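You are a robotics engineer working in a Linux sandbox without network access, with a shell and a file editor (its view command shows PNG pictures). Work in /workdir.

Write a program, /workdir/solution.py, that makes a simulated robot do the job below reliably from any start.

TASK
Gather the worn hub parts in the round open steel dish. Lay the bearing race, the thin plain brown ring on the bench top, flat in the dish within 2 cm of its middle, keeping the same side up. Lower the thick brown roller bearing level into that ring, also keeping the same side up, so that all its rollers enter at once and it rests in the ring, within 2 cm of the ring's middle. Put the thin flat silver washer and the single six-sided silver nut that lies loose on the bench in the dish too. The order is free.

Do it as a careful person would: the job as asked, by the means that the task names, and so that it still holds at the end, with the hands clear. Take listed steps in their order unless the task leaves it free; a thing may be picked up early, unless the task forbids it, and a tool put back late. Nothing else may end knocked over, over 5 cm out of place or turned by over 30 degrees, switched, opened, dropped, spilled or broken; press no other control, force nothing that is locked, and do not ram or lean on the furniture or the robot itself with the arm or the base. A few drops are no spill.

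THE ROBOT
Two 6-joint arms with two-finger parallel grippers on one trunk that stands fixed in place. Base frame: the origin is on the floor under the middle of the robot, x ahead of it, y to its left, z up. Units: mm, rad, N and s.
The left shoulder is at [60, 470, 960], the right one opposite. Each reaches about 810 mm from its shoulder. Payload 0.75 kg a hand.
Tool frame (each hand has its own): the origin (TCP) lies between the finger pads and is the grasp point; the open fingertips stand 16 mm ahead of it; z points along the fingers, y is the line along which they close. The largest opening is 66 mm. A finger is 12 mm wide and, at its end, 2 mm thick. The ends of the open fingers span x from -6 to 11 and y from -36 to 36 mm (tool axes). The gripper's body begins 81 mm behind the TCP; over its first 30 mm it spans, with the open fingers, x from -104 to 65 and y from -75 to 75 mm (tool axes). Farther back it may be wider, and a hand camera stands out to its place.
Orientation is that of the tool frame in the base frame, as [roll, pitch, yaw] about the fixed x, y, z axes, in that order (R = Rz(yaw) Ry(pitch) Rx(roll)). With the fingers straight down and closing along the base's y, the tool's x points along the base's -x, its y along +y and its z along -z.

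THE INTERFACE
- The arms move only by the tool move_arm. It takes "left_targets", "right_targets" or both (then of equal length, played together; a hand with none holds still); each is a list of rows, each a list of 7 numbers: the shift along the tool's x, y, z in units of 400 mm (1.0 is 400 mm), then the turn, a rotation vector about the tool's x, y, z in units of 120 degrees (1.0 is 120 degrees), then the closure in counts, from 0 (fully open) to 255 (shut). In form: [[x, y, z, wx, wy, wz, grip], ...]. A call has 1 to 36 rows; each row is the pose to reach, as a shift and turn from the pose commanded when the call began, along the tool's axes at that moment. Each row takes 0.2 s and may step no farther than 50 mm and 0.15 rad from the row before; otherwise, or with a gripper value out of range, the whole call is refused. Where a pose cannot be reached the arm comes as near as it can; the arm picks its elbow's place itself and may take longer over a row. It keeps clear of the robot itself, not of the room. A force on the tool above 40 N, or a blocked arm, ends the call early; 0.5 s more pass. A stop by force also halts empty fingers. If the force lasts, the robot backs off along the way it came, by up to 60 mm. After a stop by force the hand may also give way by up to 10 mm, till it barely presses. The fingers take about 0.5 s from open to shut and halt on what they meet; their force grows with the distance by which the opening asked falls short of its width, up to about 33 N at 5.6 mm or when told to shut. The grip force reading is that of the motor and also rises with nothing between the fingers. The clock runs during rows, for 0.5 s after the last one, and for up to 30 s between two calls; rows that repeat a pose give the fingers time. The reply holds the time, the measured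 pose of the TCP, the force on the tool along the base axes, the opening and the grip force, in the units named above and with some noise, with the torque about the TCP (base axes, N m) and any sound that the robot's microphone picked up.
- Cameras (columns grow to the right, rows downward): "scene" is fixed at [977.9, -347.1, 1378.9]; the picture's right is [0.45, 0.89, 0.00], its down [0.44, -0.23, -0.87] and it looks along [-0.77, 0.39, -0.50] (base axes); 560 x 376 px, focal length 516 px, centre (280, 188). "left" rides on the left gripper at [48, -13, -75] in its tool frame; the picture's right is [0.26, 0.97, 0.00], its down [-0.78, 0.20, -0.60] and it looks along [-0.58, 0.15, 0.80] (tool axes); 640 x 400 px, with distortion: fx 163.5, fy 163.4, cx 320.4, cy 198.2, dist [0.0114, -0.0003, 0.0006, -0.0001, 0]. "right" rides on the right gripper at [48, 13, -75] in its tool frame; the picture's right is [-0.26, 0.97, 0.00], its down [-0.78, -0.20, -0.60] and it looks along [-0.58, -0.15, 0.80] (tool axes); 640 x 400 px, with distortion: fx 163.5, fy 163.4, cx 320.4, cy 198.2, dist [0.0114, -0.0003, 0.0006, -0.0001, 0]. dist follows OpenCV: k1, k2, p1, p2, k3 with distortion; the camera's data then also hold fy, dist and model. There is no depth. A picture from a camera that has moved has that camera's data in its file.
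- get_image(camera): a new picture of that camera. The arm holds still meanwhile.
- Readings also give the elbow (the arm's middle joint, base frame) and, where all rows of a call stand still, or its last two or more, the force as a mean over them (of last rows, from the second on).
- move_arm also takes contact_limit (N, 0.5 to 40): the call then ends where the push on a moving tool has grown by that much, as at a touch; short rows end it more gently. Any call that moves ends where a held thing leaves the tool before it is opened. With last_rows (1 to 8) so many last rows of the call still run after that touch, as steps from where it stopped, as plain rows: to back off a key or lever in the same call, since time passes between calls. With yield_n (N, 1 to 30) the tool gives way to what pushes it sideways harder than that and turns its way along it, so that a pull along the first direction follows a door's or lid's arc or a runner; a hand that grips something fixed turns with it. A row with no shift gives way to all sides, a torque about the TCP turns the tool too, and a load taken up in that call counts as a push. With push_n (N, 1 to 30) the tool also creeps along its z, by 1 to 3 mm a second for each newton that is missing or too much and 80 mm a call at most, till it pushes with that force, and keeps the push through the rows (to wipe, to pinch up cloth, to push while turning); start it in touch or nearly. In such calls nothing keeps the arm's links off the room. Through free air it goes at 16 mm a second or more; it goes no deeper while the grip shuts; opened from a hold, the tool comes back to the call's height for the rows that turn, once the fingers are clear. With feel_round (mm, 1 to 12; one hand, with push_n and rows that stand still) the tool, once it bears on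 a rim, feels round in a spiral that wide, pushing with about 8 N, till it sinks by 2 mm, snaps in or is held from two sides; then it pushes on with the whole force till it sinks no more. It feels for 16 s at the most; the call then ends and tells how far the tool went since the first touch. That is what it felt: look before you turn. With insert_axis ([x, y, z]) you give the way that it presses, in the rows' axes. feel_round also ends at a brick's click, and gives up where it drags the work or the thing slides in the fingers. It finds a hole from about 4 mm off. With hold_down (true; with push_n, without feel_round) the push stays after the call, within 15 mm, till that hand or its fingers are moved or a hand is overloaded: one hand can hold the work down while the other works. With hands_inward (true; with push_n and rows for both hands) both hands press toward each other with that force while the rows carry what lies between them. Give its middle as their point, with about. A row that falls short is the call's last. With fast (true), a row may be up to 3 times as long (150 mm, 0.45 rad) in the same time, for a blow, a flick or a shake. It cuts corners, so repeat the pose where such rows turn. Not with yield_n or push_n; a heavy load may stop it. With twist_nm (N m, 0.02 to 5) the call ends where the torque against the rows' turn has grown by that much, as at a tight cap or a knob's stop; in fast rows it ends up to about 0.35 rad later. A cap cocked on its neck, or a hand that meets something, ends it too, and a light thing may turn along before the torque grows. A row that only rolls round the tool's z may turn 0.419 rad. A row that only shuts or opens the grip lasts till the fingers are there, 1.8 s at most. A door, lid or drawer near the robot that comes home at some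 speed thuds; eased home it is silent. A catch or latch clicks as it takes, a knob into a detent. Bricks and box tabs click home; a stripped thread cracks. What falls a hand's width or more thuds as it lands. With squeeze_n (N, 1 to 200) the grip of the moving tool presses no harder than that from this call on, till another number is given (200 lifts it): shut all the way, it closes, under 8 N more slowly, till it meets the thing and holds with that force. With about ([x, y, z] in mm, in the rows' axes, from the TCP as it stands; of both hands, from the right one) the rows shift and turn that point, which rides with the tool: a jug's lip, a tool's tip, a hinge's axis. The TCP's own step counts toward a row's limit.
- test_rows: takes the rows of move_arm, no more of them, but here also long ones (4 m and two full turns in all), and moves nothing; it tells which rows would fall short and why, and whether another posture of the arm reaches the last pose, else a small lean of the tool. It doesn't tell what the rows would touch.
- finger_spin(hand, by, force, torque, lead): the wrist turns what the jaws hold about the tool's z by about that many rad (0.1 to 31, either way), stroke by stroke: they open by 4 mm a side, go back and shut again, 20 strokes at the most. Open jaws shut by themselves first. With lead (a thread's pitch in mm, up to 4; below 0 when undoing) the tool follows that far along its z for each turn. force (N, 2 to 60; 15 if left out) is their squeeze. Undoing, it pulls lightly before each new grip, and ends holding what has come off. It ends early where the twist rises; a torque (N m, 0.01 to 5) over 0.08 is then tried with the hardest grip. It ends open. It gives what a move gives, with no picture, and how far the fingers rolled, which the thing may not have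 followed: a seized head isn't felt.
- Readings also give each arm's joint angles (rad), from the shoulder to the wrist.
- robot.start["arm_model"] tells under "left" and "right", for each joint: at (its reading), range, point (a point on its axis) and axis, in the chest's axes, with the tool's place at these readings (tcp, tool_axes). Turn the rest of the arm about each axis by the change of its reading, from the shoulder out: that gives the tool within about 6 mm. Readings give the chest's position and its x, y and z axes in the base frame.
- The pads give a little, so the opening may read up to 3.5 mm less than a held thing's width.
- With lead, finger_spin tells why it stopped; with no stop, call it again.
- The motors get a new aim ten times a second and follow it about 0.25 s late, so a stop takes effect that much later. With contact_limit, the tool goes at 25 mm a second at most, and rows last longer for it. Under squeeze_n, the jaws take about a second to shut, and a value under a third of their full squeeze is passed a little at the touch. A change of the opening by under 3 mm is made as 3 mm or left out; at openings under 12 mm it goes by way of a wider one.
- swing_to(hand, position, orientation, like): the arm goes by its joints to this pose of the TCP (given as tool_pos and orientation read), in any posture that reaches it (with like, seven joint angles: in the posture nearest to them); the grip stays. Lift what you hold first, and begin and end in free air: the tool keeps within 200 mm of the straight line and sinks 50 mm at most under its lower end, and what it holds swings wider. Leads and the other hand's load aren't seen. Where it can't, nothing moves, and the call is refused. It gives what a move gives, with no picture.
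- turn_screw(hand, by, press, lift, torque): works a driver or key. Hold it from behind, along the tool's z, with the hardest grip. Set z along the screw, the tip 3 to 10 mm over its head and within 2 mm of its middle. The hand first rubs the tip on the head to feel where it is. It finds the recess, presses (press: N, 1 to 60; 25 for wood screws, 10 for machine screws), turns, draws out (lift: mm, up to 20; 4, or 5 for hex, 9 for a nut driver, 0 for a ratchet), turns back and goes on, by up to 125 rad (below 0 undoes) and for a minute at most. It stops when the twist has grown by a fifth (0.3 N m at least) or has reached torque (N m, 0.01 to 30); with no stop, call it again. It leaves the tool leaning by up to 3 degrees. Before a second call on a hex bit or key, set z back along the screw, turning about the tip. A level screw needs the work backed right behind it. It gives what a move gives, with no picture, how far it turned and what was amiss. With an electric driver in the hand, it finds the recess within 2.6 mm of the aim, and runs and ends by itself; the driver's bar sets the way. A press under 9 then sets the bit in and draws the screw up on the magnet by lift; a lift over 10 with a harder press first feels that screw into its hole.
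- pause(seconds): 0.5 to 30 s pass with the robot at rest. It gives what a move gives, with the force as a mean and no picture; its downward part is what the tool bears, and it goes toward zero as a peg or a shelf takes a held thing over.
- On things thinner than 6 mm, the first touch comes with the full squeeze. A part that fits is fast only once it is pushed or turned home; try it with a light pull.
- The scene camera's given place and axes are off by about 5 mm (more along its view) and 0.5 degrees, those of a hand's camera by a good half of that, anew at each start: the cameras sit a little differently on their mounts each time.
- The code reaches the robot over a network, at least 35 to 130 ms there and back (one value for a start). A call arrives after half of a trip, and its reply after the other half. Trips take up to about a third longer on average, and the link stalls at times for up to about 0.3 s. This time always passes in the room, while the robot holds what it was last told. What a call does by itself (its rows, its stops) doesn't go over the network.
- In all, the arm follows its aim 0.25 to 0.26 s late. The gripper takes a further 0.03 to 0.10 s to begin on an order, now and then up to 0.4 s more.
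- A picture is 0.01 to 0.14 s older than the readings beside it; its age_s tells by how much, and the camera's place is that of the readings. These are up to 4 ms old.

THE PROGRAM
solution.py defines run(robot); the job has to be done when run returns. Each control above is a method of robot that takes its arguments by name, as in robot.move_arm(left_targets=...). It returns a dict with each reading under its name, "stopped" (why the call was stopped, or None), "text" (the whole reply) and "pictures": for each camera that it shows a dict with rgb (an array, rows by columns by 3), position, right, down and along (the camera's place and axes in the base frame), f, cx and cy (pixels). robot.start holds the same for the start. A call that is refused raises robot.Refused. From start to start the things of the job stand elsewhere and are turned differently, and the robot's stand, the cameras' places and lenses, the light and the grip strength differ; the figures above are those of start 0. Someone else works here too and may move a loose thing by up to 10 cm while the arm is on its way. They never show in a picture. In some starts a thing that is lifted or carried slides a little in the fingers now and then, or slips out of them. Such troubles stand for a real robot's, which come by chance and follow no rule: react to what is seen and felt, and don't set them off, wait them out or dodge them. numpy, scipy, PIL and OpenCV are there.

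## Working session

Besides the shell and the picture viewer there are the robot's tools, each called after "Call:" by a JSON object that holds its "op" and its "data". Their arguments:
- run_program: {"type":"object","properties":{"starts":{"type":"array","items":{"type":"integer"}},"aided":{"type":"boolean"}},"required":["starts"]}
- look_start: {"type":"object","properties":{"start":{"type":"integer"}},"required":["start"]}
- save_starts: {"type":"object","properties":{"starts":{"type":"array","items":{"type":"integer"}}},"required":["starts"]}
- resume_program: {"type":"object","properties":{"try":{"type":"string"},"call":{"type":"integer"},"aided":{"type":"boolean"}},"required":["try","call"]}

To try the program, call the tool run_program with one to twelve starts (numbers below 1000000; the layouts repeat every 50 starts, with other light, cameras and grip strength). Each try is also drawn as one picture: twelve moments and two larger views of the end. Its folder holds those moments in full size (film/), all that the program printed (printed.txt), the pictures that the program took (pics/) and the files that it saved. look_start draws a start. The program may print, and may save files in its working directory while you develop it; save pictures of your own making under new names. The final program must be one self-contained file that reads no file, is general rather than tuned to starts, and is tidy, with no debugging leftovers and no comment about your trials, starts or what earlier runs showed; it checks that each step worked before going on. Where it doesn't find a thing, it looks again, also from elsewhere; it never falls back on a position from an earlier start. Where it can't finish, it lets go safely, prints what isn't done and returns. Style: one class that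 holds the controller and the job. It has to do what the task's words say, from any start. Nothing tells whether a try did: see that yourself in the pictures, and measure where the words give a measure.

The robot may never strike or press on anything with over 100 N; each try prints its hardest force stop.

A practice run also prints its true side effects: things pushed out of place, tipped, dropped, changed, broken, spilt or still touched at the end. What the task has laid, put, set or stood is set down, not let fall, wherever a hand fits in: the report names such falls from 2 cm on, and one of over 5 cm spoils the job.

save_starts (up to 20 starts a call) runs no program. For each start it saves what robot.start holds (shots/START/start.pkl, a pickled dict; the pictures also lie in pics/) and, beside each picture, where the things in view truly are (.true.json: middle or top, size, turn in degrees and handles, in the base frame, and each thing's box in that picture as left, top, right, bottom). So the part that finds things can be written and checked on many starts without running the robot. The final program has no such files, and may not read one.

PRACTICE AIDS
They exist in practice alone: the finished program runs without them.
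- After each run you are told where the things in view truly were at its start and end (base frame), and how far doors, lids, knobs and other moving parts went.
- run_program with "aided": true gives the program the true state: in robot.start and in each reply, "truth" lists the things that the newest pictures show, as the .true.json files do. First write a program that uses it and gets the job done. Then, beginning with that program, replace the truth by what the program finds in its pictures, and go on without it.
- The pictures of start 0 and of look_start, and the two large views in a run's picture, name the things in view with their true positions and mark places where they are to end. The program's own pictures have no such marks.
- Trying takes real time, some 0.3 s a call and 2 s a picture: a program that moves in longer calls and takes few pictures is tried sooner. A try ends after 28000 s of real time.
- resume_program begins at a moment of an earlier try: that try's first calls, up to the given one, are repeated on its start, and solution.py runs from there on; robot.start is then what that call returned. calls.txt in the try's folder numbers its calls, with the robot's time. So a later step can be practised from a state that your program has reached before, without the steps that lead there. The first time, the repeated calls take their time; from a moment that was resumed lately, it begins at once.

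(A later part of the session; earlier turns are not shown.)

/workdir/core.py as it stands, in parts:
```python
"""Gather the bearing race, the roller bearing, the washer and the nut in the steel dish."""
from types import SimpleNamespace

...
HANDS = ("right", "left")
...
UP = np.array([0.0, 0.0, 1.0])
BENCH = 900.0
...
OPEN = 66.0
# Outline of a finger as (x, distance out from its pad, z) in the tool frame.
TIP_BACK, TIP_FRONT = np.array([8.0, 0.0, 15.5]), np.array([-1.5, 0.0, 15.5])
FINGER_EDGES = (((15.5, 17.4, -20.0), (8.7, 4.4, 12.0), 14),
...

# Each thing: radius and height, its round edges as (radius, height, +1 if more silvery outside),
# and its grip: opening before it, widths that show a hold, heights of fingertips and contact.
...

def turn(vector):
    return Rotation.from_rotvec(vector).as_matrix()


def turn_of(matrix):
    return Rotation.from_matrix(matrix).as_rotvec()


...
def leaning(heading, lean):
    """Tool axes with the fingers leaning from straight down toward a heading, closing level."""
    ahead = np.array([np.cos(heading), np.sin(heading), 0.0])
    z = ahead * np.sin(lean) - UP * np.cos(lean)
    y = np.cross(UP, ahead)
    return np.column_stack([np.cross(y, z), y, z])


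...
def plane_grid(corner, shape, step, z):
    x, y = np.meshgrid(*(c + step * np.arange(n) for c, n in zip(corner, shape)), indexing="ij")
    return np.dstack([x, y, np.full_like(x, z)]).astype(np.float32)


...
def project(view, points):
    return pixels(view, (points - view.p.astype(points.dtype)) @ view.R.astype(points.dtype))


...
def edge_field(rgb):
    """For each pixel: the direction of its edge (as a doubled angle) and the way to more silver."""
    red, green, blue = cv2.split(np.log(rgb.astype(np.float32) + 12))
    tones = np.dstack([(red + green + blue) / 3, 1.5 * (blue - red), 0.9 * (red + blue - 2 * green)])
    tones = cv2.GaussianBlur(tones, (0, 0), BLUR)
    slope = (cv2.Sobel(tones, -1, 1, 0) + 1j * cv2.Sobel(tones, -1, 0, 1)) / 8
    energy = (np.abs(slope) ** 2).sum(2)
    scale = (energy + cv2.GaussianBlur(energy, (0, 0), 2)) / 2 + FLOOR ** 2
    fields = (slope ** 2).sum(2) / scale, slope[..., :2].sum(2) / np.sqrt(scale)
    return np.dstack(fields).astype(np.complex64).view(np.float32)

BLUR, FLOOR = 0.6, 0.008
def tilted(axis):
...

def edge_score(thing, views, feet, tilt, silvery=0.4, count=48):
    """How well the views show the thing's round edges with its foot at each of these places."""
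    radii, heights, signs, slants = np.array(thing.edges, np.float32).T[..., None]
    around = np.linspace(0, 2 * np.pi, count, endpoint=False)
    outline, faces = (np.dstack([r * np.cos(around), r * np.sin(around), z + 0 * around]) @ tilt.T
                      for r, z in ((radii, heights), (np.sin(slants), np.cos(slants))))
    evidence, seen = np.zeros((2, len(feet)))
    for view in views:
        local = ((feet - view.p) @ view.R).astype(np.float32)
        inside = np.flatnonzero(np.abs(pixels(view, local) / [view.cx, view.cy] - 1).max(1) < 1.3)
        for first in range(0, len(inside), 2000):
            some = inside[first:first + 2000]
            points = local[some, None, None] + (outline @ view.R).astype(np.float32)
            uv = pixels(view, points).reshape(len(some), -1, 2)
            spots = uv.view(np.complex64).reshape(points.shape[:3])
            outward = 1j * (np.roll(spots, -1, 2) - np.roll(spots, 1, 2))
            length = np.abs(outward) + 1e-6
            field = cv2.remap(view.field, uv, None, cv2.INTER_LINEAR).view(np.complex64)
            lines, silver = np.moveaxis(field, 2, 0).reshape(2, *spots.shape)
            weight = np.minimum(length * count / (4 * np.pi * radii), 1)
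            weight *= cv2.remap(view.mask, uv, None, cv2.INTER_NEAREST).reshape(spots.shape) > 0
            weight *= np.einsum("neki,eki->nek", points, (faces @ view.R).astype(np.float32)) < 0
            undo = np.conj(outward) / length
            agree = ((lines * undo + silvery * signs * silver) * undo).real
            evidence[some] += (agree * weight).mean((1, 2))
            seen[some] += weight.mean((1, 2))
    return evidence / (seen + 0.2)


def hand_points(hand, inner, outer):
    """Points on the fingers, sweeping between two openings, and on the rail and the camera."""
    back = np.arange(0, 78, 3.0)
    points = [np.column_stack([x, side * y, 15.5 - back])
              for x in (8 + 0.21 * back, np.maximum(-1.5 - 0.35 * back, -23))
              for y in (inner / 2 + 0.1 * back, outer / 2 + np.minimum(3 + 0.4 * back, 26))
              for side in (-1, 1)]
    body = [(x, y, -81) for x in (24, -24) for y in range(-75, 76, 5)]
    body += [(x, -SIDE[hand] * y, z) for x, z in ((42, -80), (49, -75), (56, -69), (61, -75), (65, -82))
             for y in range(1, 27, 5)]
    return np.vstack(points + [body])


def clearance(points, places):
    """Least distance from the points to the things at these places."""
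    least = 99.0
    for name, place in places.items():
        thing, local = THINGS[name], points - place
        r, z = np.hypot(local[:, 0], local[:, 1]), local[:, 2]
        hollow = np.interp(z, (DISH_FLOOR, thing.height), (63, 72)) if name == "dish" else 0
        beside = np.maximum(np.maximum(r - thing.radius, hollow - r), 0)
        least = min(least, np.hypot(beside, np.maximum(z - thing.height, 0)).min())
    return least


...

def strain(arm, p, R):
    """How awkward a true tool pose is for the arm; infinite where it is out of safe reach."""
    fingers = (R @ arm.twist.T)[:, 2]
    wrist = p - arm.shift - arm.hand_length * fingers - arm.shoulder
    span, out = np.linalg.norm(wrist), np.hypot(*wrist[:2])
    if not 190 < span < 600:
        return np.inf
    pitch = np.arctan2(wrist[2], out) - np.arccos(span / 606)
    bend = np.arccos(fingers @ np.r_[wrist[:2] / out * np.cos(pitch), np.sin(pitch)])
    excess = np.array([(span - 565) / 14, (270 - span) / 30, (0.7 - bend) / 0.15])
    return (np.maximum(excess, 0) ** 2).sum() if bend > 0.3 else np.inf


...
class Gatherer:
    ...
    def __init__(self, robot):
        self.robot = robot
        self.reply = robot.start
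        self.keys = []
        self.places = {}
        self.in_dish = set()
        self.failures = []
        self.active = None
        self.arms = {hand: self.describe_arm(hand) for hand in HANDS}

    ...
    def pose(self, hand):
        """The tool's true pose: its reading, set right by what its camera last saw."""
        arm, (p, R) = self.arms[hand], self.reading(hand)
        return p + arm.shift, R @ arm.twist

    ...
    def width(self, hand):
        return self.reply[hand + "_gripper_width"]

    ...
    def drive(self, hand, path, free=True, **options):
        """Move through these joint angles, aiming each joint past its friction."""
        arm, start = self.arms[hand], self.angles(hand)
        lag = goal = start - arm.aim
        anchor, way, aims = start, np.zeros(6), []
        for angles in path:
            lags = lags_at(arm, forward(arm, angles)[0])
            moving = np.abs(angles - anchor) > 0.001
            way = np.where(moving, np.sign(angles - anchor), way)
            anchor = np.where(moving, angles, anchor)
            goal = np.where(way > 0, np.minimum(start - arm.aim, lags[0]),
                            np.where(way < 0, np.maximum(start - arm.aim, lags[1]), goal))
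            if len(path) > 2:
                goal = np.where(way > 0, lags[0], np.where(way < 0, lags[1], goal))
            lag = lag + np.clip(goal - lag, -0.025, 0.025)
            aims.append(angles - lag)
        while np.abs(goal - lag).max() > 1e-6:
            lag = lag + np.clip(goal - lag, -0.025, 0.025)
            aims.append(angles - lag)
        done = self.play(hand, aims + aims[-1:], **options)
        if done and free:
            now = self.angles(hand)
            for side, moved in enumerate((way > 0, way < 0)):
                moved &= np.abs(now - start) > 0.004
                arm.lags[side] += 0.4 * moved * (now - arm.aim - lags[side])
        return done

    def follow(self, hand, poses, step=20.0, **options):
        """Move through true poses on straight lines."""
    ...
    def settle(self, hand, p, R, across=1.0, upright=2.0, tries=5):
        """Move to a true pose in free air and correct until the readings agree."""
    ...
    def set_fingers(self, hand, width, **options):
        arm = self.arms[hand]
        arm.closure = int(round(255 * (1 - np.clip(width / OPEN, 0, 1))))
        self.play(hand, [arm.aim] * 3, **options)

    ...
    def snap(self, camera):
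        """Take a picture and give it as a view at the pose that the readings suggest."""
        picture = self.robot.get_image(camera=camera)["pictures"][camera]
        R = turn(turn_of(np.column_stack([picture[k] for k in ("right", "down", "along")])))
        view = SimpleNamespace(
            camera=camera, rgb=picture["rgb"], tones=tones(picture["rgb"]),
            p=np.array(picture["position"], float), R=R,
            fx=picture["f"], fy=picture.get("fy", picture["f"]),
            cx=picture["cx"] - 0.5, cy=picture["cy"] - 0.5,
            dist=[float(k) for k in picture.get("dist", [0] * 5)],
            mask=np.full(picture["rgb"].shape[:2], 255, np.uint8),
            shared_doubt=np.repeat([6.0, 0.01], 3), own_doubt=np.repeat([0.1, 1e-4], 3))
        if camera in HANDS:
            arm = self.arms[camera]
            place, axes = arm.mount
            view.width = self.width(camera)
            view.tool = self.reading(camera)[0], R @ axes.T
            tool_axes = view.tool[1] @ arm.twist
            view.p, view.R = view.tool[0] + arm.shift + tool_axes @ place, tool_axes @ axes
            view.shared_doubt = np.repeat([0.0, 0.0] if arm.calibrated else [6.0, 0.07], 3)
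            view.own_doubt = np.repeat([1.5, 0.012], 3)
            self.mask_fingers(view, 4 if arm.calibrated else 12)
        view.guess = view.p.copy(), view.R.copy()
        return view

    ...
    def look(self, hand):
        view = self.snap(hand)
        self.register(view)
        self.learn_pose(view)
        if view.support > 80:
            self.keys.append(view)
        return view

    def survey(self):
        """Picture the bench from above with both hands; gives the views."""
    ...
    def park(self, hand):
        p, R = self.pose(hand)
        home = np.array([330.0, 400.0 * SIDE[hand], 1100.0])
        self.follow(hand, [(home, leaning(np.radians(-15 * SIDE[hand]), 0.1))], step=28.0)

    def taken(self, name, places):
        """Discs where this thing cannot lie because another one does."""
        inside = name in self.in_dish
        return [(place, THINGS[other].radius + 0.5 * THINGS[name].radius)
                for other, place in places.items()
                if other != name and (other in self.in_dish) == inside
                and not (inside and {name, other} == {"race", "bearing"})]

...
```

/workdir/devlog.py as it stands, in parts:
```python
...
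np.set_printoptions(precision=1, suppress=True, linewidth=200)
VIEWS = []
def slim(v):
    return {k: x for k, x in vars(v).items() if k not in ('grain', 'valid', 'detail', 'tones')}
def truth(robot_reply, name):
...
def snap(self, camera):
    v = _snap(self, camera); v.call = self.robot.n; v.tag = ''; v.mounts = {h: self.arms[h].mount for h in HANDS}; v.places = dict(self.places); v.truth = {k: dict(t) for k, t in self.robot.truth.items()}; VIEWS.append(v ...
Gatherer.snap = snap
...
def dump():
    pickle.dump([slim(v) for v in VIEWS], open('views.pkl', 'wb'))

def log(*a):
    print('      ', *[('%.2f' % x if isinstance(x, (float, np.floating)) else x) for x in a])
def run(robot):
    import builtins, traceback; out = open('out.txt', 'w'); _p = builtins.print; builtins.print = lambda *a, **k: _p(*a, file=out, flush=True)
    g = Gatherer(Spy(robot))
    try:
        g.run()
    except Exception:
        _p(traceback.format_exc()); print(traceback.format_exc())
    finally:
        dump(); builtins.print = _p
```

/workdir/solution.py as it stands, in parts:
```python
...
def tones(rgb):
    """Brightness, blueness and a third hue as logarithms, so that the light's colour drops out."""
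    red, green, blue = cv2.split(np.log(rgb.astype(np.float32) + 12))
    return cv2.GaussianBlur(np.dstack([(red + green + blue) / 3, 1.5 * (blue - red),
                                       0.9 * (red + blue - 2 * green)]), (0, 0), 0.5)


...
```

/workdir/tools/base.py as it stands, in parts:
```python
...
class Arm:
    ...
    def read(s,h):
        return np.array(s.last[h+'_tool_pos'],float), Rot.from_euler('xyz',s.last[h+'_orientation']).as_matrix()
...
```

```bash
cd /workdir && cp core.py tools/core_v1.py && python3 - <<'EOF'
s=open('core.py').read()
# ---------- constants
a=s.index('# Each thing: radius'); b=s.index('def turn(vector)')
s=s[:a]+'''# Each thing's size and its round edges as (radius, height, +1 if more silvery outside, slant of
# the face beside it). For the parts also the grip: the openings before and after it, the widths
# that show a hold, the heights of fingertips and contact, and where the middle lies sideways.
THINGS = {
    "dish": SimpleNamespace(
        radius=75.5, height=42.0, hollow=(58.5, 72.0),
        edges=((63.2, 13.5, -1, -1.2), (74.8, 41.8, -1, 0))),
    "race": SimpleNamespace(
        radius=32.7, height=14.0, hollow=(26.9, 31.0),
        edges=((32.0, 13.6, 0.5, 0), (26.9, 0.3, -1, -1.2), (32.6, 0.0, 1, 1.57)),
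        opening=24.0, release=13.0, held=(1.0, 13.0), tips=4.0, contact=10.0, sides=(-30.0, 30.0)),
    "bearing": SimpleNamespace(
        radius=28.5, height=17.0, hollow=(0, 0),
        edges=((15.4, 16.4, 1, 0), (22.6, 16.9, -1, 0), (28.4, 14.9, 0, 0)),
        opening=OPEN, release=OPEN, held=(48.0, 60.0), tips=9.5, contact=14.5, sides=(0.0,)),
    "washer": SimpleNamespace(
        radius=13.1, height=2.0, hollow=(0, 0), edges=((13.1, 2.0, -1, 0), (8.6, 2.0, 1, 0)),
        opening=40.0, release=31.0, held=(19.0, 29.0), tips=0.0, contact=1.3, sides=(0.0,)),
    "nut": SimpleNamespace(
        radius=11.0, height=11.0, hollow=(0, 0), edges=((5.5, 11.0, 1, 0), (9.7, 10.7, -1, 0)),
        opening=38.0, release=27.0, held=(7.0, 24.0), tips=2.5, contact=7.0, sides=(0.0,)),
}
ORDER, SMALL = ("washer", "nut", "race", "bearing"), ("washer", "nut")
FLOOR, FLOOR_RADIUS, SEAT, CARRY = BENCH + 14, 63.0, 3.5, BENCH + 56
WORK_MIDDLE, WORK_REACH = np.array([450.0, -70.0]), np.array([225.0, 450.0])
LEANS = np.radians([6, 13, 20, 27, 33, 39, 45, 50, 55])
SKEWS = np.radians([0, -20, 20, -40, 40, -65, 65, -90, 90])
LEVEL = np.eye(3)
FAINT, CLEAR = 0.33, 0.52
TOO_TIGHT = 60.0

Pose = namedtuple("Pose", "p R")


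'''+s[b:]
s=s.replace("from types import SimpleNamespace","from collections import Counter, namedtuple\nfrom types import SimpleNamespace")
s=s.replace('rgb=picture["rgb"], tones=tones(picture["rgb"]),','rgb=picture["rgb"], field=edge_field(picture["rgb"]),')
s=s.replace("+ FLOOR ** 2","+ NOISE ** 2").replace("BLUR, FLOOR = 0.6, 0.008","BLUR, NOISE = 0.6, 0.008")
s=s.replace("def edge_score(thing, views, feet, tilt, silvery=0.4, count=48):","def edge_score(thing, views, feet, tilt, count):")
s=s.replace("    evidence, seen = np.zeros((2, len(feet)))\n","    evidence, seen = np.zeros((2, len(feet)))\n    on_wood = 0.4 * (feet[:, 2, None, None] < BENCH + 5).astype(np.float32)\n")
s=s.replace("silvery * signs * silver","on_wood[some] * signs * silver").replace("return evidence / (seen + 0.2)","return evidence / (seen + 0.2) / (1 + 0.7 * on_wood[:, 0, 0])")
a=s.index('def hand_points'); 
s=s[:a]+'''def best_pose(thing, views, options):
    """The best seen of the options, each a tilt with its feet and their penalties, and its score."""
    best = -9.0, None
    for tilt, feet, penalty in options:
        scores = edge_score(thing, views, feet, tilt, 16 if thing.radius < 20 else 24) - penalty
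        if len(feet) and scores.max() > best[0]:
            best = scores.max(), Pose(feet[scores.argmax()], tilt)
    return best


def refine(thing, views, pose, loose):
    """Shift a pose sideways, and where loose also raise and tilt it, to its best score."""
    def varied(step):
        step = np.r_[step, 0, 0, 0][:5]
        R = turn(np.r_[step[3:], 0] / thing.radius) @ pose.R
        return Pose(pose.p + step[:3] + (pose.R - R)[:, 2] * thing.height, R)

    def cost(step):
        p, R = varied(step)
        return 0.001 * step @ step - edge_score(thing, views, p[None], R, 48)[0]

    simplex = np.eye(6, 5, -1) if loose else np.eye(3, 2, -1)
    result = minimize(cost, simplex[0], method="Nelder-Mead",
                      options={"initial_simplex": simplex, "xatol": 0.05, "fatol": 1e-3})
    return -result.fun, varied(result.x)


def slope_of(pose):
    return np.degrees(np.arccos(np.clip(pose.R[2, 2], -1, 1)))


def apart(a, b):
    return np.linalg.norm((a - b)[..., :2], axis=-1)


def circle(count):
    angles = np.linspace(0, 2 * np.pi, count, endpoint=False)
    return np.column_stack([np.cos(angles), np.sin(angles), 0 * angles])


'''+s[a:]
a=s.index('def clearance'); b=s.index('def strain')
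s=s[:a]+'''def clearance(points, poses):
    """Least distance from the points to the things at these poses."""
    least = 99.0
    for name, (p, R) in poses.items():
        thing, local = THINGS[name], (points - p) @ R
        r, z = np.hypot(local[:, 0], local[:, 1]), local[:, 2]
        hollow = np.interp(z, (0, thing.height), thing.hollow)
        beside = np.maximum(np.maximum(r - thing.radius, hollow - r), 0)
        least = min(least, np.hypot(beside, np.maximum(z - thing.height, 0)).min())
    return least


def grip_on(thing, lean, side):
    """The tool's pose in the frame of a rightly gripped part, whose origin is its foot."""
    rise, tip = thing.contact - thing.tips, TIP_LENGTH
    back = -rise * np.tan(lean + 0.21)
    front = min(rise / np.tan(lean),
                tip * np.cos(lean) - (rise - tip * np.sin(lean)) * np.tan(lean - 0.34))
    R = leaning(0, lean)
    return Pose(np.array([-(back + front) / 2, -side, thing.tips]) - R @ TIP_HEEL, R)


def holding(part, heading, grip):
    """The tool's pose that has a part at its pose, seen from a heading."""
    R = part.R @ turn(UP * heading)
    return Pose(part.p + R @ grip.p, R @ grip.R)


'''+s[b:]
s=s.replace("TIP_BACK, TIP_FRONT = np.array([8.0, 0.0, 15.5]), np.array([-1.5, 0.0, 15.5])","TIP_HEEL, TIP_LENGTH = np.array([8.0, 0.0, 15.5]), 9.5")
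s=s.replace('''        self.places = {}
        self.in_dish = set()
        self.failures = []
        self.active = None
''','''        self.poses = {}
        self.set_down = set()
        self.false_places = []
        self.free_places = []
        self.failed_stances = []
        self.misses = Counter()
        self.active = None
''')
s=s.replace("arm.lags[side] += 0.4 * moved * (now - arm.aim - lags[side])","arm.lags[side] += 0.4 * moved * np.clip(now - arm.aim - lags[side], -0.015, 0.015)")
s=s.replace("        return p + arm.shift, R @ arm.twist","        return Pose(p + arm.shift, R @ arm.twist)")
s=s.replace("        if view.support > 80:\n","        if view.support > 150 and view.width > OPEN - 4:\n")
a=s.index('    def taken(self')
s=s[:a]+'''    def inside(self, name):
        return ({name, "dish"} <= set(self.poses) and name != "dish"
                and apart(self.poses[name].p, self.poses["dish"].p) < FLOOR_RADIUS)

    def resting_places(self, name, middle, reach):
        """A grid of places round a point where a thing's foot could stand."""
        thing, reach = THINGS[name], np.broadcast_to(reach, 2)
        step = 1.0 if reach[0] < 15 else 1.6 if name in SMALL else 2.2
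        feet = plane_grid(middle[:2] - reach, (2 * reach / step + 1).astype(int), step, BENCH)
        feet = feet.reshape(-1, 3).astype(float)
        for other, (p, _) in self.poses.items():
            distance, size = apart(feet, p), THINGS[other].radius
            if other == "dish" != name:
                feet[distance < FLOOR_RADIUS, 2] = FLOOR
                feet = feet[(distance < FLOOR_RADIUS + 6 - thing.radius) | (distance > size)]
            elif other != name and p[2] < BENCH + 5:
                feet = feet[distance > 0.7 * (size + thing.radius)]
        if name == "bearing" and "race" in self.poses:
            feet[apart(feet, self.poses["race"].p) < 6, 2] += SEAT
        for other, p in self.false_places:
            feet = feet[(apart(feet, p) > 8) | (other != name)]
        return feet

    def find(self, name, views, middle, reach, tumbled=False, bench_only=False):
        """Score and pose of a thing within reach of a point: level, or also tilted if tumbled."""
        thing, feet = THINGS[name], self.resting_places(name, middle, reach)
        feet = feet[(feet[:, 2] < FLOOR) | (not bench_only)]
        options = [(LEVEL, feet, 0.0)]
        if tumbled:
            slopes = (15, 30) if name in SMALL else (7, 14, 21, 29, 38)
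            for slope in np.radians(slopes + (90,) * (name == "nut")):
                options += [(turn(hinge * slope), feet + UP * thing.radius * np.sin(slope), 0.05)
                            for hinge in circle(min(int(6 + 25 * slope), 18))]
        score, pose = best_pose(thing, views, options)
        if pose is not None:
            score, pose = refine(thing, views, pose, loose=slope_of(pose) > 1)
            log("find", name, reach, score, pose.p, slope_of(pose))
        return score, pose

    def track(self, name, view, closely=False):
        """Look for a thing where it was, then round about; True if it is seen."""
        last = self.poses[name]
        score, pose = self.find(name, [view], last.p, 6, tumbled=closely)
        if score < CLEAR:
            far_score, far = self.find(name, [view], last.p, 125, bench_only=name in self.set_down)
            if far_score > max(CLEAR + 0.08 * (not closely), score + 0.1):
                score, pose = far_score, far
                self.set_down.discard(name)
        if name == "dish" and score > FAINT and apart(pose.p, last.p) > 6:
            for other in filter(self.inside, ORDER):
                self.poses[other] = Pose(self.poses[other].p + pose.p - last.p, self.poses[other].R)
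        if score > (FAINT if closely else CLEAR) and (closely or slope_of(last) < 1):
            self.poses[name] = pose
        return score > FAINT

    def track_all(self, view, target, held=None):
        """Bring all known things up to date; True if the target is seen."""
        seen = {name: self.track(name, view, closely=name == target != "dish")
                for name in THINGS if name in self.poses and name != held}
        return seen.get(target, False)

    def measure_grip(self, name, view, grip):
        """The grip as the hand's camera shows it; the part is then masked out of the view."""
        thing, tool = THINGS[name], self.pose(view.camera)
        R = tool.R @ grip.R.T
        part = Pose(tool.p - R @ grip.p, R)
        if name not in SMALL:
            steps = np.arange(-10.5, 11, 1.5)
            shifts = np.stack(np.meshgrid(steps, [-1.5, 0, 1.5], steps), -1).reshape(-1, 3)
            tops = part.p + R[:, 2] * thing.height + shifts @ R.T
            options = []
            for roll in (-0.1, 0, 0.1):
                for pitch in np.arange(-4, 5) * 0.12:
                    tilt = R @ turn([roll, pitch, 0])
                    penalty = 0.008 * np.linalg.norm(shifts, axis=1) + 0.2 * np.hypot(roll, pitch)
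                    options.append((tilt, tops - tilt[:, 2] * thing.height, penalty))
            score, seen = refine(thing, [view], best_pose(thing, [view], options)[1], loose=True)
            log("grip", name, score, R.T @ (seen.p - part.p), np.degrees(turn_of(R.T @ seen.R)))
            if score > CLEAR:
                part = seen
        rims = np.vstack([circle(24) * (thing.radius + 1.5) + UP * z for z in (0, thing.height)])
        outline = project(view, part.p + rims @ part.R.T).round().astype(np.int32)
        cv2.fillConvexPoly(view.mask, cv2.convexHull(outline), 0)
        return Pose(part.R.T @ (tool.p - part.p), part.R.T @ tool.R)

    def view_of(self, point, hand=None, skew=0.0, height=1040.0):
        """Look at a point of the bench from above, with the nearer hand if none is named."""
        hand = hand or min(HANDS, key=lambda h: apart(point, self.arms[h].shoulder))
        way = (point - self.arms[hand].shoulder)[:2]
        lean = np.interp(np.linalg.norm(way), (450, 750), (0.05, 0.6))
        R = leaning(np.arctan2(way[1], way[0]) + skew, lean)
        self.travel(hand, Pose(np.r_[point[:2] - 110 * R[:2, 2] - 25 * way / np.linalg.norm(way), height], R))
        return self.look(hand)

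    def hunt(self, name, around=None):
        """Look for a lost thing: round where it was, in the dish, then all over the bench."""
        self.poses.pop(name, None)
        self.set_down.discard(name)
        stations = [] if around is None else [(around, 110)]
        stations += [(self.poses["dish"].p, 110)] if "dish" in self.poses else []
        stations += [(np.array([x, y, BENCH]), 150) for y in (-60, -320, 180) for x in (330.0, 540.0)]
        for point, reach in stations:
            views = [self.view_of(point, skew=skew) for skew in (0.4, -0.4)]
            self.track_all(views[-1], None)
            score, pose = self.find(name, views, point, reach)
            if score < CLEAR + 0.15 and name != "dish":
                score, pose = self.find(name, views, point, reach, tumbled=True)
            if score > CLEAR - 0.05:
                self.poses[name] = pose
                return True
        return False

    # ---- planning ----

    def goals(self, name):
        """Poses in the dish where the part may be set down, each with a cost."""
        if name == "bearing":
            return [(Pose(self.poses["race"].p + UP * SEAT, LEVEL), 0.0)]
        size, middle = THINGS[name].radius, np.r_[self.poses["dish"].p[:2], FLOOR]
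        others = [(self.poses[n].p, THINGS[n].radius) for n in ORDER if n != name and self.inside(n)]
        if name == "race":
            rings = [(radius, 0, (radius / 9) ** 2) for radius in (1, 6, 10, 13)]
        else:
            rings = [(FLOOR_RADIUS - 4 - size - inset, lift, 0.6 * inset + 0.8 * lift)
                     for inset in (0, 3, 6) for lift in (0, 6, 12)]
        goals = []
        for radius, lift, cost in rings:
            for goal in middle + radius * circle(24):
                gap = min([apart(goal, p) - r - size for p, r in others] + [10])
                spread = max([apart(goal, p) for p, _ in others] + [0]) * (name in SMALL)
                if gap > 0:
                    goals.append((Pose(goal + UP * lift, LEVEL),
                                  cost + (spread / 40) ** 2 + ((10 - gap) / 3.5) ** 2))
        return sorted(goals, key=lambda goal: goal[1])

    def spare_goals(self, name):
        """Places on the bench that parts were taken from, the better the nearer to both hands."""
        others = {n: pose for n, pose in self.poses.items() if n != name}
        return [(Pose(p, LEVEL), abs(p[1]) / 20) for p in self.free_places
                if clearance(p + circle(12) * THINGS[name].radius, others) > 12]

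    def stance(self, hand, name, goals, grip, opening, rise):
        """The cheapest way for a hand with this grip to have the part at one of the goals."""
        arm, best = self.arms[hand], SimpleNamespace(cost=np.inf)
        points = hand_points(hand, THINGS[name].held[0], opening)
        others = {n: pose for n, pose in self.poses.items() if n != name}
        if name == "bearing" and goals and "race" in others:
            if apart(goals[0][0].p, others["race"].p) < 6:
                del others["race"]
        for goal, extra in goals:
            toward = np.arctan2(*(goal.p - arm.shoulder)[1::-1])
            for skew in SKEWS:
                cost = extra + 2.5 * skew ** 2 + 1.5 * np.arccos(-grip.R[2, 2])
                if cost >= best.cost:
                    break
                p, R = holding(goal, toward + skew, grip)
                cost += max(strain(arm, p, R), strain(arm, p + UP * rise, R))
                cost += sum(6 for q, S in self.failed_stances
                            if apart(p, q) < 20 and np.linalg.norm(turn_of(R.T @ S)) < 0.3)
                if cost < best.cost:
                    gap = clearance(p + points @ R.T, others)
                    cost += (max(0, 9 - gap) / 2) ** 2 + TOO_TIGHT * (gap < 1.5)
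                if cost < best.cost:
                    best = SimpleNamespace(cost=cost, hand=hand, goal=goal, grip=grip,
                                           heading=toward + skew, tool=Pose(p, R))
        return best

    def lying(self, name):
        """A part's pose for gripping; a nut on its side counts as upright."""
        p, R = self.poses[name]
        if slope_of(self.poses[name]) > 60:
            return Pose(p + R[:, 2] * THINGS[name].height / 2 - UP * THINGS[name].radius, LEVEL)
        return Pose(p, R)

    def plan(self, name, goals):
        """The cheapest pair of stances, at the part and at a goal, with its cost."""
        thing, best = THINGS[name], (np.inf, None, None)
        rise = 44 if self.inside(name) else 30
        for hand in HANDS:
            for side in thing.sides:
                grips = [grip_on(thing, lean, side) for lean in LEANS]
                picks = [self.stance(hand, name, [(self.lying(name), 0)], grip, thing.opening, rise)
                         for grip in grips]
                if min(pick.cost for pick in picks) == np.inf:
                    continue
                puts = [self.stance(hand, name, goals, grip, thing.release, 40) for grip in grips]
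                for lean, pick in zip(LEANS, picks):
                    for other_lean, put in zip(LEANS, puts):
                        cost = pick.cost + put.cost
                        if name == "washer":
                            cost += 4 * abs(lean - other_lean) + 8 * lean ** 2
                        if cost < best[0] and (name == "washer" or lean == other_lean):
                            best = cost, pick, put
        log("plan", name, best[0], best[1] and (best[1].hand, np.degrees(np.arccos([-best[1].grip.R[2, 2], -best[2].grip.R[2, 2]])), "%.1f %.1f" % (best[1].cost, best[2].cost)))
        return best

    # ---- handling ----

    def within_reach(self, hand, pose):
        """The pose, drawn in toward the shoulder as far as the arm needs."""
        arm = self.arms[hand]
        wrist = pose.p - arm.hand_length * pose.R[:, 2] - arm.shoulder
        out, room = np.hypot(*wrist[:2]), np.sqrt(580 ** 2 - wrist[2] ** 2)
        return Pose(pose.p - np.r_[wrist[:2], 0] * max(0, 1 - room / out), pose.R)

    def travel(self, hand, pose):
        """Take an empty hand to a pose above everything, with the other one out of the way."""
        if self.active not in (None, hand):
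            self.park(self.active)
        self.active = hand
        for _ in range(3):
            if self.follow(hand, [self.within_reach(hand, pose)], step=25.0):
                return

    def back_off(self, hand):
        """Draw the hand up and back from the work, and open it."""
        p, R = self.pose(hand)
        up = np.r_[p[:2], max(p[2], min(p[2] + 36, CARRY + 16))]
        away = self.within_reach(hand, Pose(up + UP * 14 - 60 * R[:, 2], R))
        if not self.follow(hand, [(up, R), away], step=12.0):
            self.follow(hand, [away], step=12.0)
        self.set_fingers(hand, OPEN)

    def holds(self, hand, name):
        least, most = THINGS[name].held
        return self.arms[hand].closure == 255 and least < self.width(hand) < most

    def undisturbed(self, before):
        return all(apart(self.poses[name].p, pose.p) < 8 for name, pose in before.items())

    def pick(self, name, stance):
        """Close in on a part, looking at it twice, and grip it; True if it is held."""
        thing, hand, before = THINGS[name], stance.hand, dict(self.poses)
        p, R = stance.tool
        self.travel(hand, Pose(np.r_[p[:2], max(p[2] + 30, CARRY)] - 60 * R[:, 2], R))
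        for close in (False, True):
            if close:
                self.settle(hand, p + UP * 28, R, across=2.5, upright=5)
            seen = self.track_all(self.look(hand), name)
            if not seen or not self.undisturbed(before):
                if close:
                    self.back_off(hand)
                if not seen:
                    self.hunt(name, around=self.poses[name].p)
                return False
            p, R = holding(self.lying(name), stance.heading, stance.grip)
        self.set_fingers(hand, thing.opening)
        above = p + UP * 4 * (name == "washer")
        self.follow(hand, [(above, R)], step=8.0)
        if self.pose(hand).p[2] < above[2] + 7:
            self.settle(hand, above, R, across=1.6, upright=1.8, tries=4)
            if name == "washer":
                self.follow(hand, [(p - UP * 4, R)], step=3.0, free=False)
            self.set_fingers(hand, 0)
            log("closed", self.width(hand), self.reply[hand + "_grip_force"], self.pose(hand).p - p)
            if self.holds(hand, name):
                return True
            self.set_fingers(hand, thing.opening)
        self.failed_stances.append(Pose(p, R))
        self.back_off(hand)
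        return False

    def carry(self, hand, stance):
        """Lift the held part and bring it over its goal, rising to clear the dish's rim."""
        (p, R), (end, end_R) = self.pose(hand), stance.tool
        top = end[2] - stance.goal.p[2] + CARRY
        low = np.r_[p[:2], max(p[2], top - CARRY + BENCH + 30)]
        over = np.r_[end[:2], top]
        share = max(0.0, 1 - 200 / (apart(over, p) + 1))
        between = np.r_[(p + share * (over - p))[:2], top], R @ turn(share * turn_of(R.T @ end_R))
        return self.follow(hand, [(low, R)] * (share > 0.1) + [between, (over, end_R)], step=15.0)

    def put(self, name, stance):
        """Carry the held part to its goal and set it down; False if it is lost on the way."""
        thing, hand, grip = THINGS[name], stance.hand, stance.grip
        to_dish = stance.goal.p[2] > BENCH + 5
        for attempt in range(5):
            self.carry(hand, stance)
            for close in (False, True):
                if not self.holds(hand, name):
                    return False
                view, before = self.look(hand), dict(self.poses)
                grip = self.measure_grip(name, view, grip)
                sure = self.track_all(view, "dish")
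                if to_dish and name == "bearing":
                    stance.goal = self.goals(name)[0][0]
                p, R = holding(stance.goal, stance.heading, grip)
                if not (self.undisturbed(before) and strain(self.arms[hand], p, R) < np.inf):
                    break
                if not close:
                    self.settle(hand, p + UP * (CARRY - stance.goal.p[2]), R, across=3.5, upright=8)
                    self.settle(hand, p + UP * (15 if name == "bearing" else 8), R, upright=3.5, across=1.6)
            else:
                if apart(self.pose(hand).p, p) > 2.5:
                    self.settle(hand, np.r_[p[:2], self.pose(hand).p[2]], R, upright=3.5, across=1.6)
                self.follow(hand, [(p - UP * 2.5, R)], step=4.0, free=False)
                log("down", self.pose(hand).p - p)
                if not self.holds(hand, name):
                    return False
                self.set_fingers(hand, max(thing.release, self.width(hand) + 5))
                self.poses[name] = Pose(np.r_[stance.goal.p[:2], min(stance.goal.p[2], FLOOR)], LEVEL)
                return True
            again = self.stance(hand, name, self.goals(name), grip, thing.release, 40)
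            to_dish = again.cost < TOO_TIGHT and attempt < 3
            if not to_dish:
                again = self.stance(hand, name, self.spare_goals(name), grip, thing.release, 40)
            stance = again if again.cost < np.inf else stance
        return False

    def move(self, name):
        """One try at taking a part to its place, or to where the other hand can take it."""
        cost, pick, put = self.plan(name, self.goals(name))
        if cost > TOO_TIGHT and name in SMALL and self.inside(name) and not self.in_way(name):
            self.set_down.add(name)
            return
        if cost > TOO_TIGHT and not self.inside(name):
            relay = self.plan(name, self.spare_goals(name))
            if relay[0] < TOO_TIGHT and apart(relay[2].goal.p, self.poses[name].p) > 30:
                cost, pick, put = relay
        if pick is None or not self.pick(name, pick):
            return
        if not self.inside(name):
            self.free_places.append(np.r_[self.poses[name].p[:2], BENCH])
        del self.poses[name]
        self.set_down.discard(name)
        placed = self.put(name, put)
        tool = self.pose(pick.hand)
        last = tool.p - tool.R @ put.grip.R.T @ put.grip.p
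        self.back_off(pick.hand)
        if placed and self.track_all(self.look(pick.hand), name):
            if self.inside(name):
                self.set_down.add(name)
        elif self.hunt(name, around=last) and placed and self.inside(name):
            self.set_down.add(name)

    def in_way(self, name):
        """Whether a small part in the dish leaves the race no room."""
        return not self.inside("race") and not any(cost < 8 for _, cost in self.goals("race"))

    def in_place(self, name):
        if not (self.inside(name) and name in self.set_down):
            return False
        pose = self.poses[name]
        if name == "race":
            most = 19.5 if self.inside("bearing") else 16.5
            return slope_of(pose) < 4 and apart(pose.p, self.poses["dish"].p) < most
        if name == "bearing":
            return (self.in_place("race") and slope_of(pose) < 5
                    and apart(pose.p, self.poses["race"].p) < 4)
        return not self.in_way(name)

    def run(self):
        views = self.survey()
        for name in THINGS:
            score, pose = self.find(name, views, WORK_MIDDLE, WORK_REACH, bench_only=True)
            if score > CLEAR - 0.1:
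                self.poses[name] = pose
        tries = Counter()
        while "dish" in self.poses or self.hunt("dish"):
            due = [name for name in ORDER if not self.in_place(name) and tries[name] < 8
                   and (name != "bearing" or self.in_place("race"))]
            if not due:
                break
            name = due[0]
            tries[name] += 1
            log("=====", name, tries[name])
            if name in self.poses:
                self.move(name)
            elif not self.hunt(name):
                tries[name] += 3
        if self.active:
            self.park(self.active)
        missing = [name for name in ORDER if not self.in_place(name)]
        print("Not in place: " + ", ".join(missing) if missing else "All parts are in the dish.")
'''
open('core.py','w').write(s)

s=open('devlog.py').read()
s=s.replace("'tones')","'field')").replace("v.places = dict(self.places);","v.poses = {k: tuple(x) for k, x in self.poses.items()}; v.tag = ' '.join([f.name for f in __import__('traceback').extract_stack() if f.name in ('survey', 'pick', 'put', 'hunt', 'move')][-1:] + [CUR[0]]);").replace("v.tag = ''; ","")
s=s.replace("VIEWS = []","VIEWS = []; CUR = ['']").replace("def log(*a):\n","def log(*a):\n    if a[0] == '=====': CUR[0] = a[1]\n")
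s=s.replace("        dump(); builtins.print = _p","        dump(); builtins.print = _p; _p(open('out.txt').read().splitlines()[-1])")
open('devlog.py','w').write(s)
EOF
cat core.py devlog.py > solution.py && python3 -c "import solution" && sed -n '/^def edge_field/,/^def best_pose/p' core.py
```

```text
def edge_field(rgb):
    """For each pixel: the direction of its edge (as a doubled angle) and the way to more silver."""
    red, green, blue = cv2.split(np.log(rgb.astype(np.float32) + 12))
    tones = np.dstack([(red + green + blue) / 3, 1.5 * (blue - red), 0.9 * (red + blue - 2 * green)])
    tones = cv2.GaussianBlur(tones, (0, 0), BLUR)
    slope = (cv2.Sobel(tones, -1, 1, 0) + 1j * cv2.Sobel(tones, -1, 0, 1)) / 8
    energy = (np.abs(slope) ** 2).sum(2)
    scale = (energy + cv2.GaussianBlur(energy, (0, 0), 2)) / 2 + NOISE ** 2
    fields = (slope ** 2).sum(2) / scale, slope[..., :2].sum(2) / np.sqrt(scale)
    return np.dstack(fields).astype(np.complex64).view(np.float32)

BLUR, NOISE = 0.6, 0.008
def tilted(axis):
    """The least turn that takes the vertical to this axis."""
    hinge = np.cross(UP, axis)
    return turn(hinge / (np.linalg.norm(hinge) + 1e-12) * np.arctan2(np.linalg.norm(hinge), axis[2]))


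def edge_score(thing, views, feet, tilt, count):
    """How well the views show the thing's round edges with its foot at each of these places."""
    radii, heights, signs, slants = np.array(thing.edges, np.float32).T[..., None]
    around = np.linspace(0, 2 * np.pi, count, endpoint=False)
    outline, faces = (np.dstack([r * np.cos(around), r * np.sin(around), z + 0 * around]) @ tilt.T
                      for r, z in ((radii, heights), (np.sin(slants), np.cos(slants))))
    evidence, seen = np.zeros((2, len(feet)))
    on_wood = 0.4 * (feet[:, 2, None, None] < BENCH + 5).astype(np.float32)
    for view in views:
        local = ((feet - view.p) @ view.R).astype(np.float32)
        inside = np.flatnonzero(np.abs(pixels(view, local) / [view.cx, view.cy] - 1).max(1) < 1.3)
        for first in range(0, len(inside), 2000):
            some = inside[first:first + 2000]
            points = local[some, None, None] + (outline @ view.R).astype(np.float32)
            uv = pixels(view, points).reshape(len(some), -1, 2)
            spots = uv.view(np.complex64).reshape(points.shape[:3])
            outward = 1j * (np.roll(spots, -1, 2) - np.roll(spots, 1, 2))
            length = np.abs(outward) + 1e-6
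            field = cv2.remap(view.field, uv, None, cv2.INTER_LINEAR).view(np.complex64)
            lines, silver = np.moveaxis(field, 2, 0).reshape(2, *spots.shape)
            weight = np.minimum(length * count / (4 * np.pi * radii), 1)
            weight *= cv2.remap(view.mask, uv, None, cv2.INTER_NEAREST).reshape(spots.shape) > 0
            weight *= np.einsum("neki,eki->nek", points, (faces @ view.R).astype(np.float32)) < 0
            undo = np.conj(outward) / length
            agree = ((lines * undo + on_wood[some] * signs * silver) * undo).real
            evidence[some] += (agree * weight).mean((1, 2))
            seen[some] += weight.mean((1, 2))
    return evidence / (seen + 0.2) / (1 + 0.7 * on_wood[:, 0, 0])


def best_pose(thing, views, options):
```

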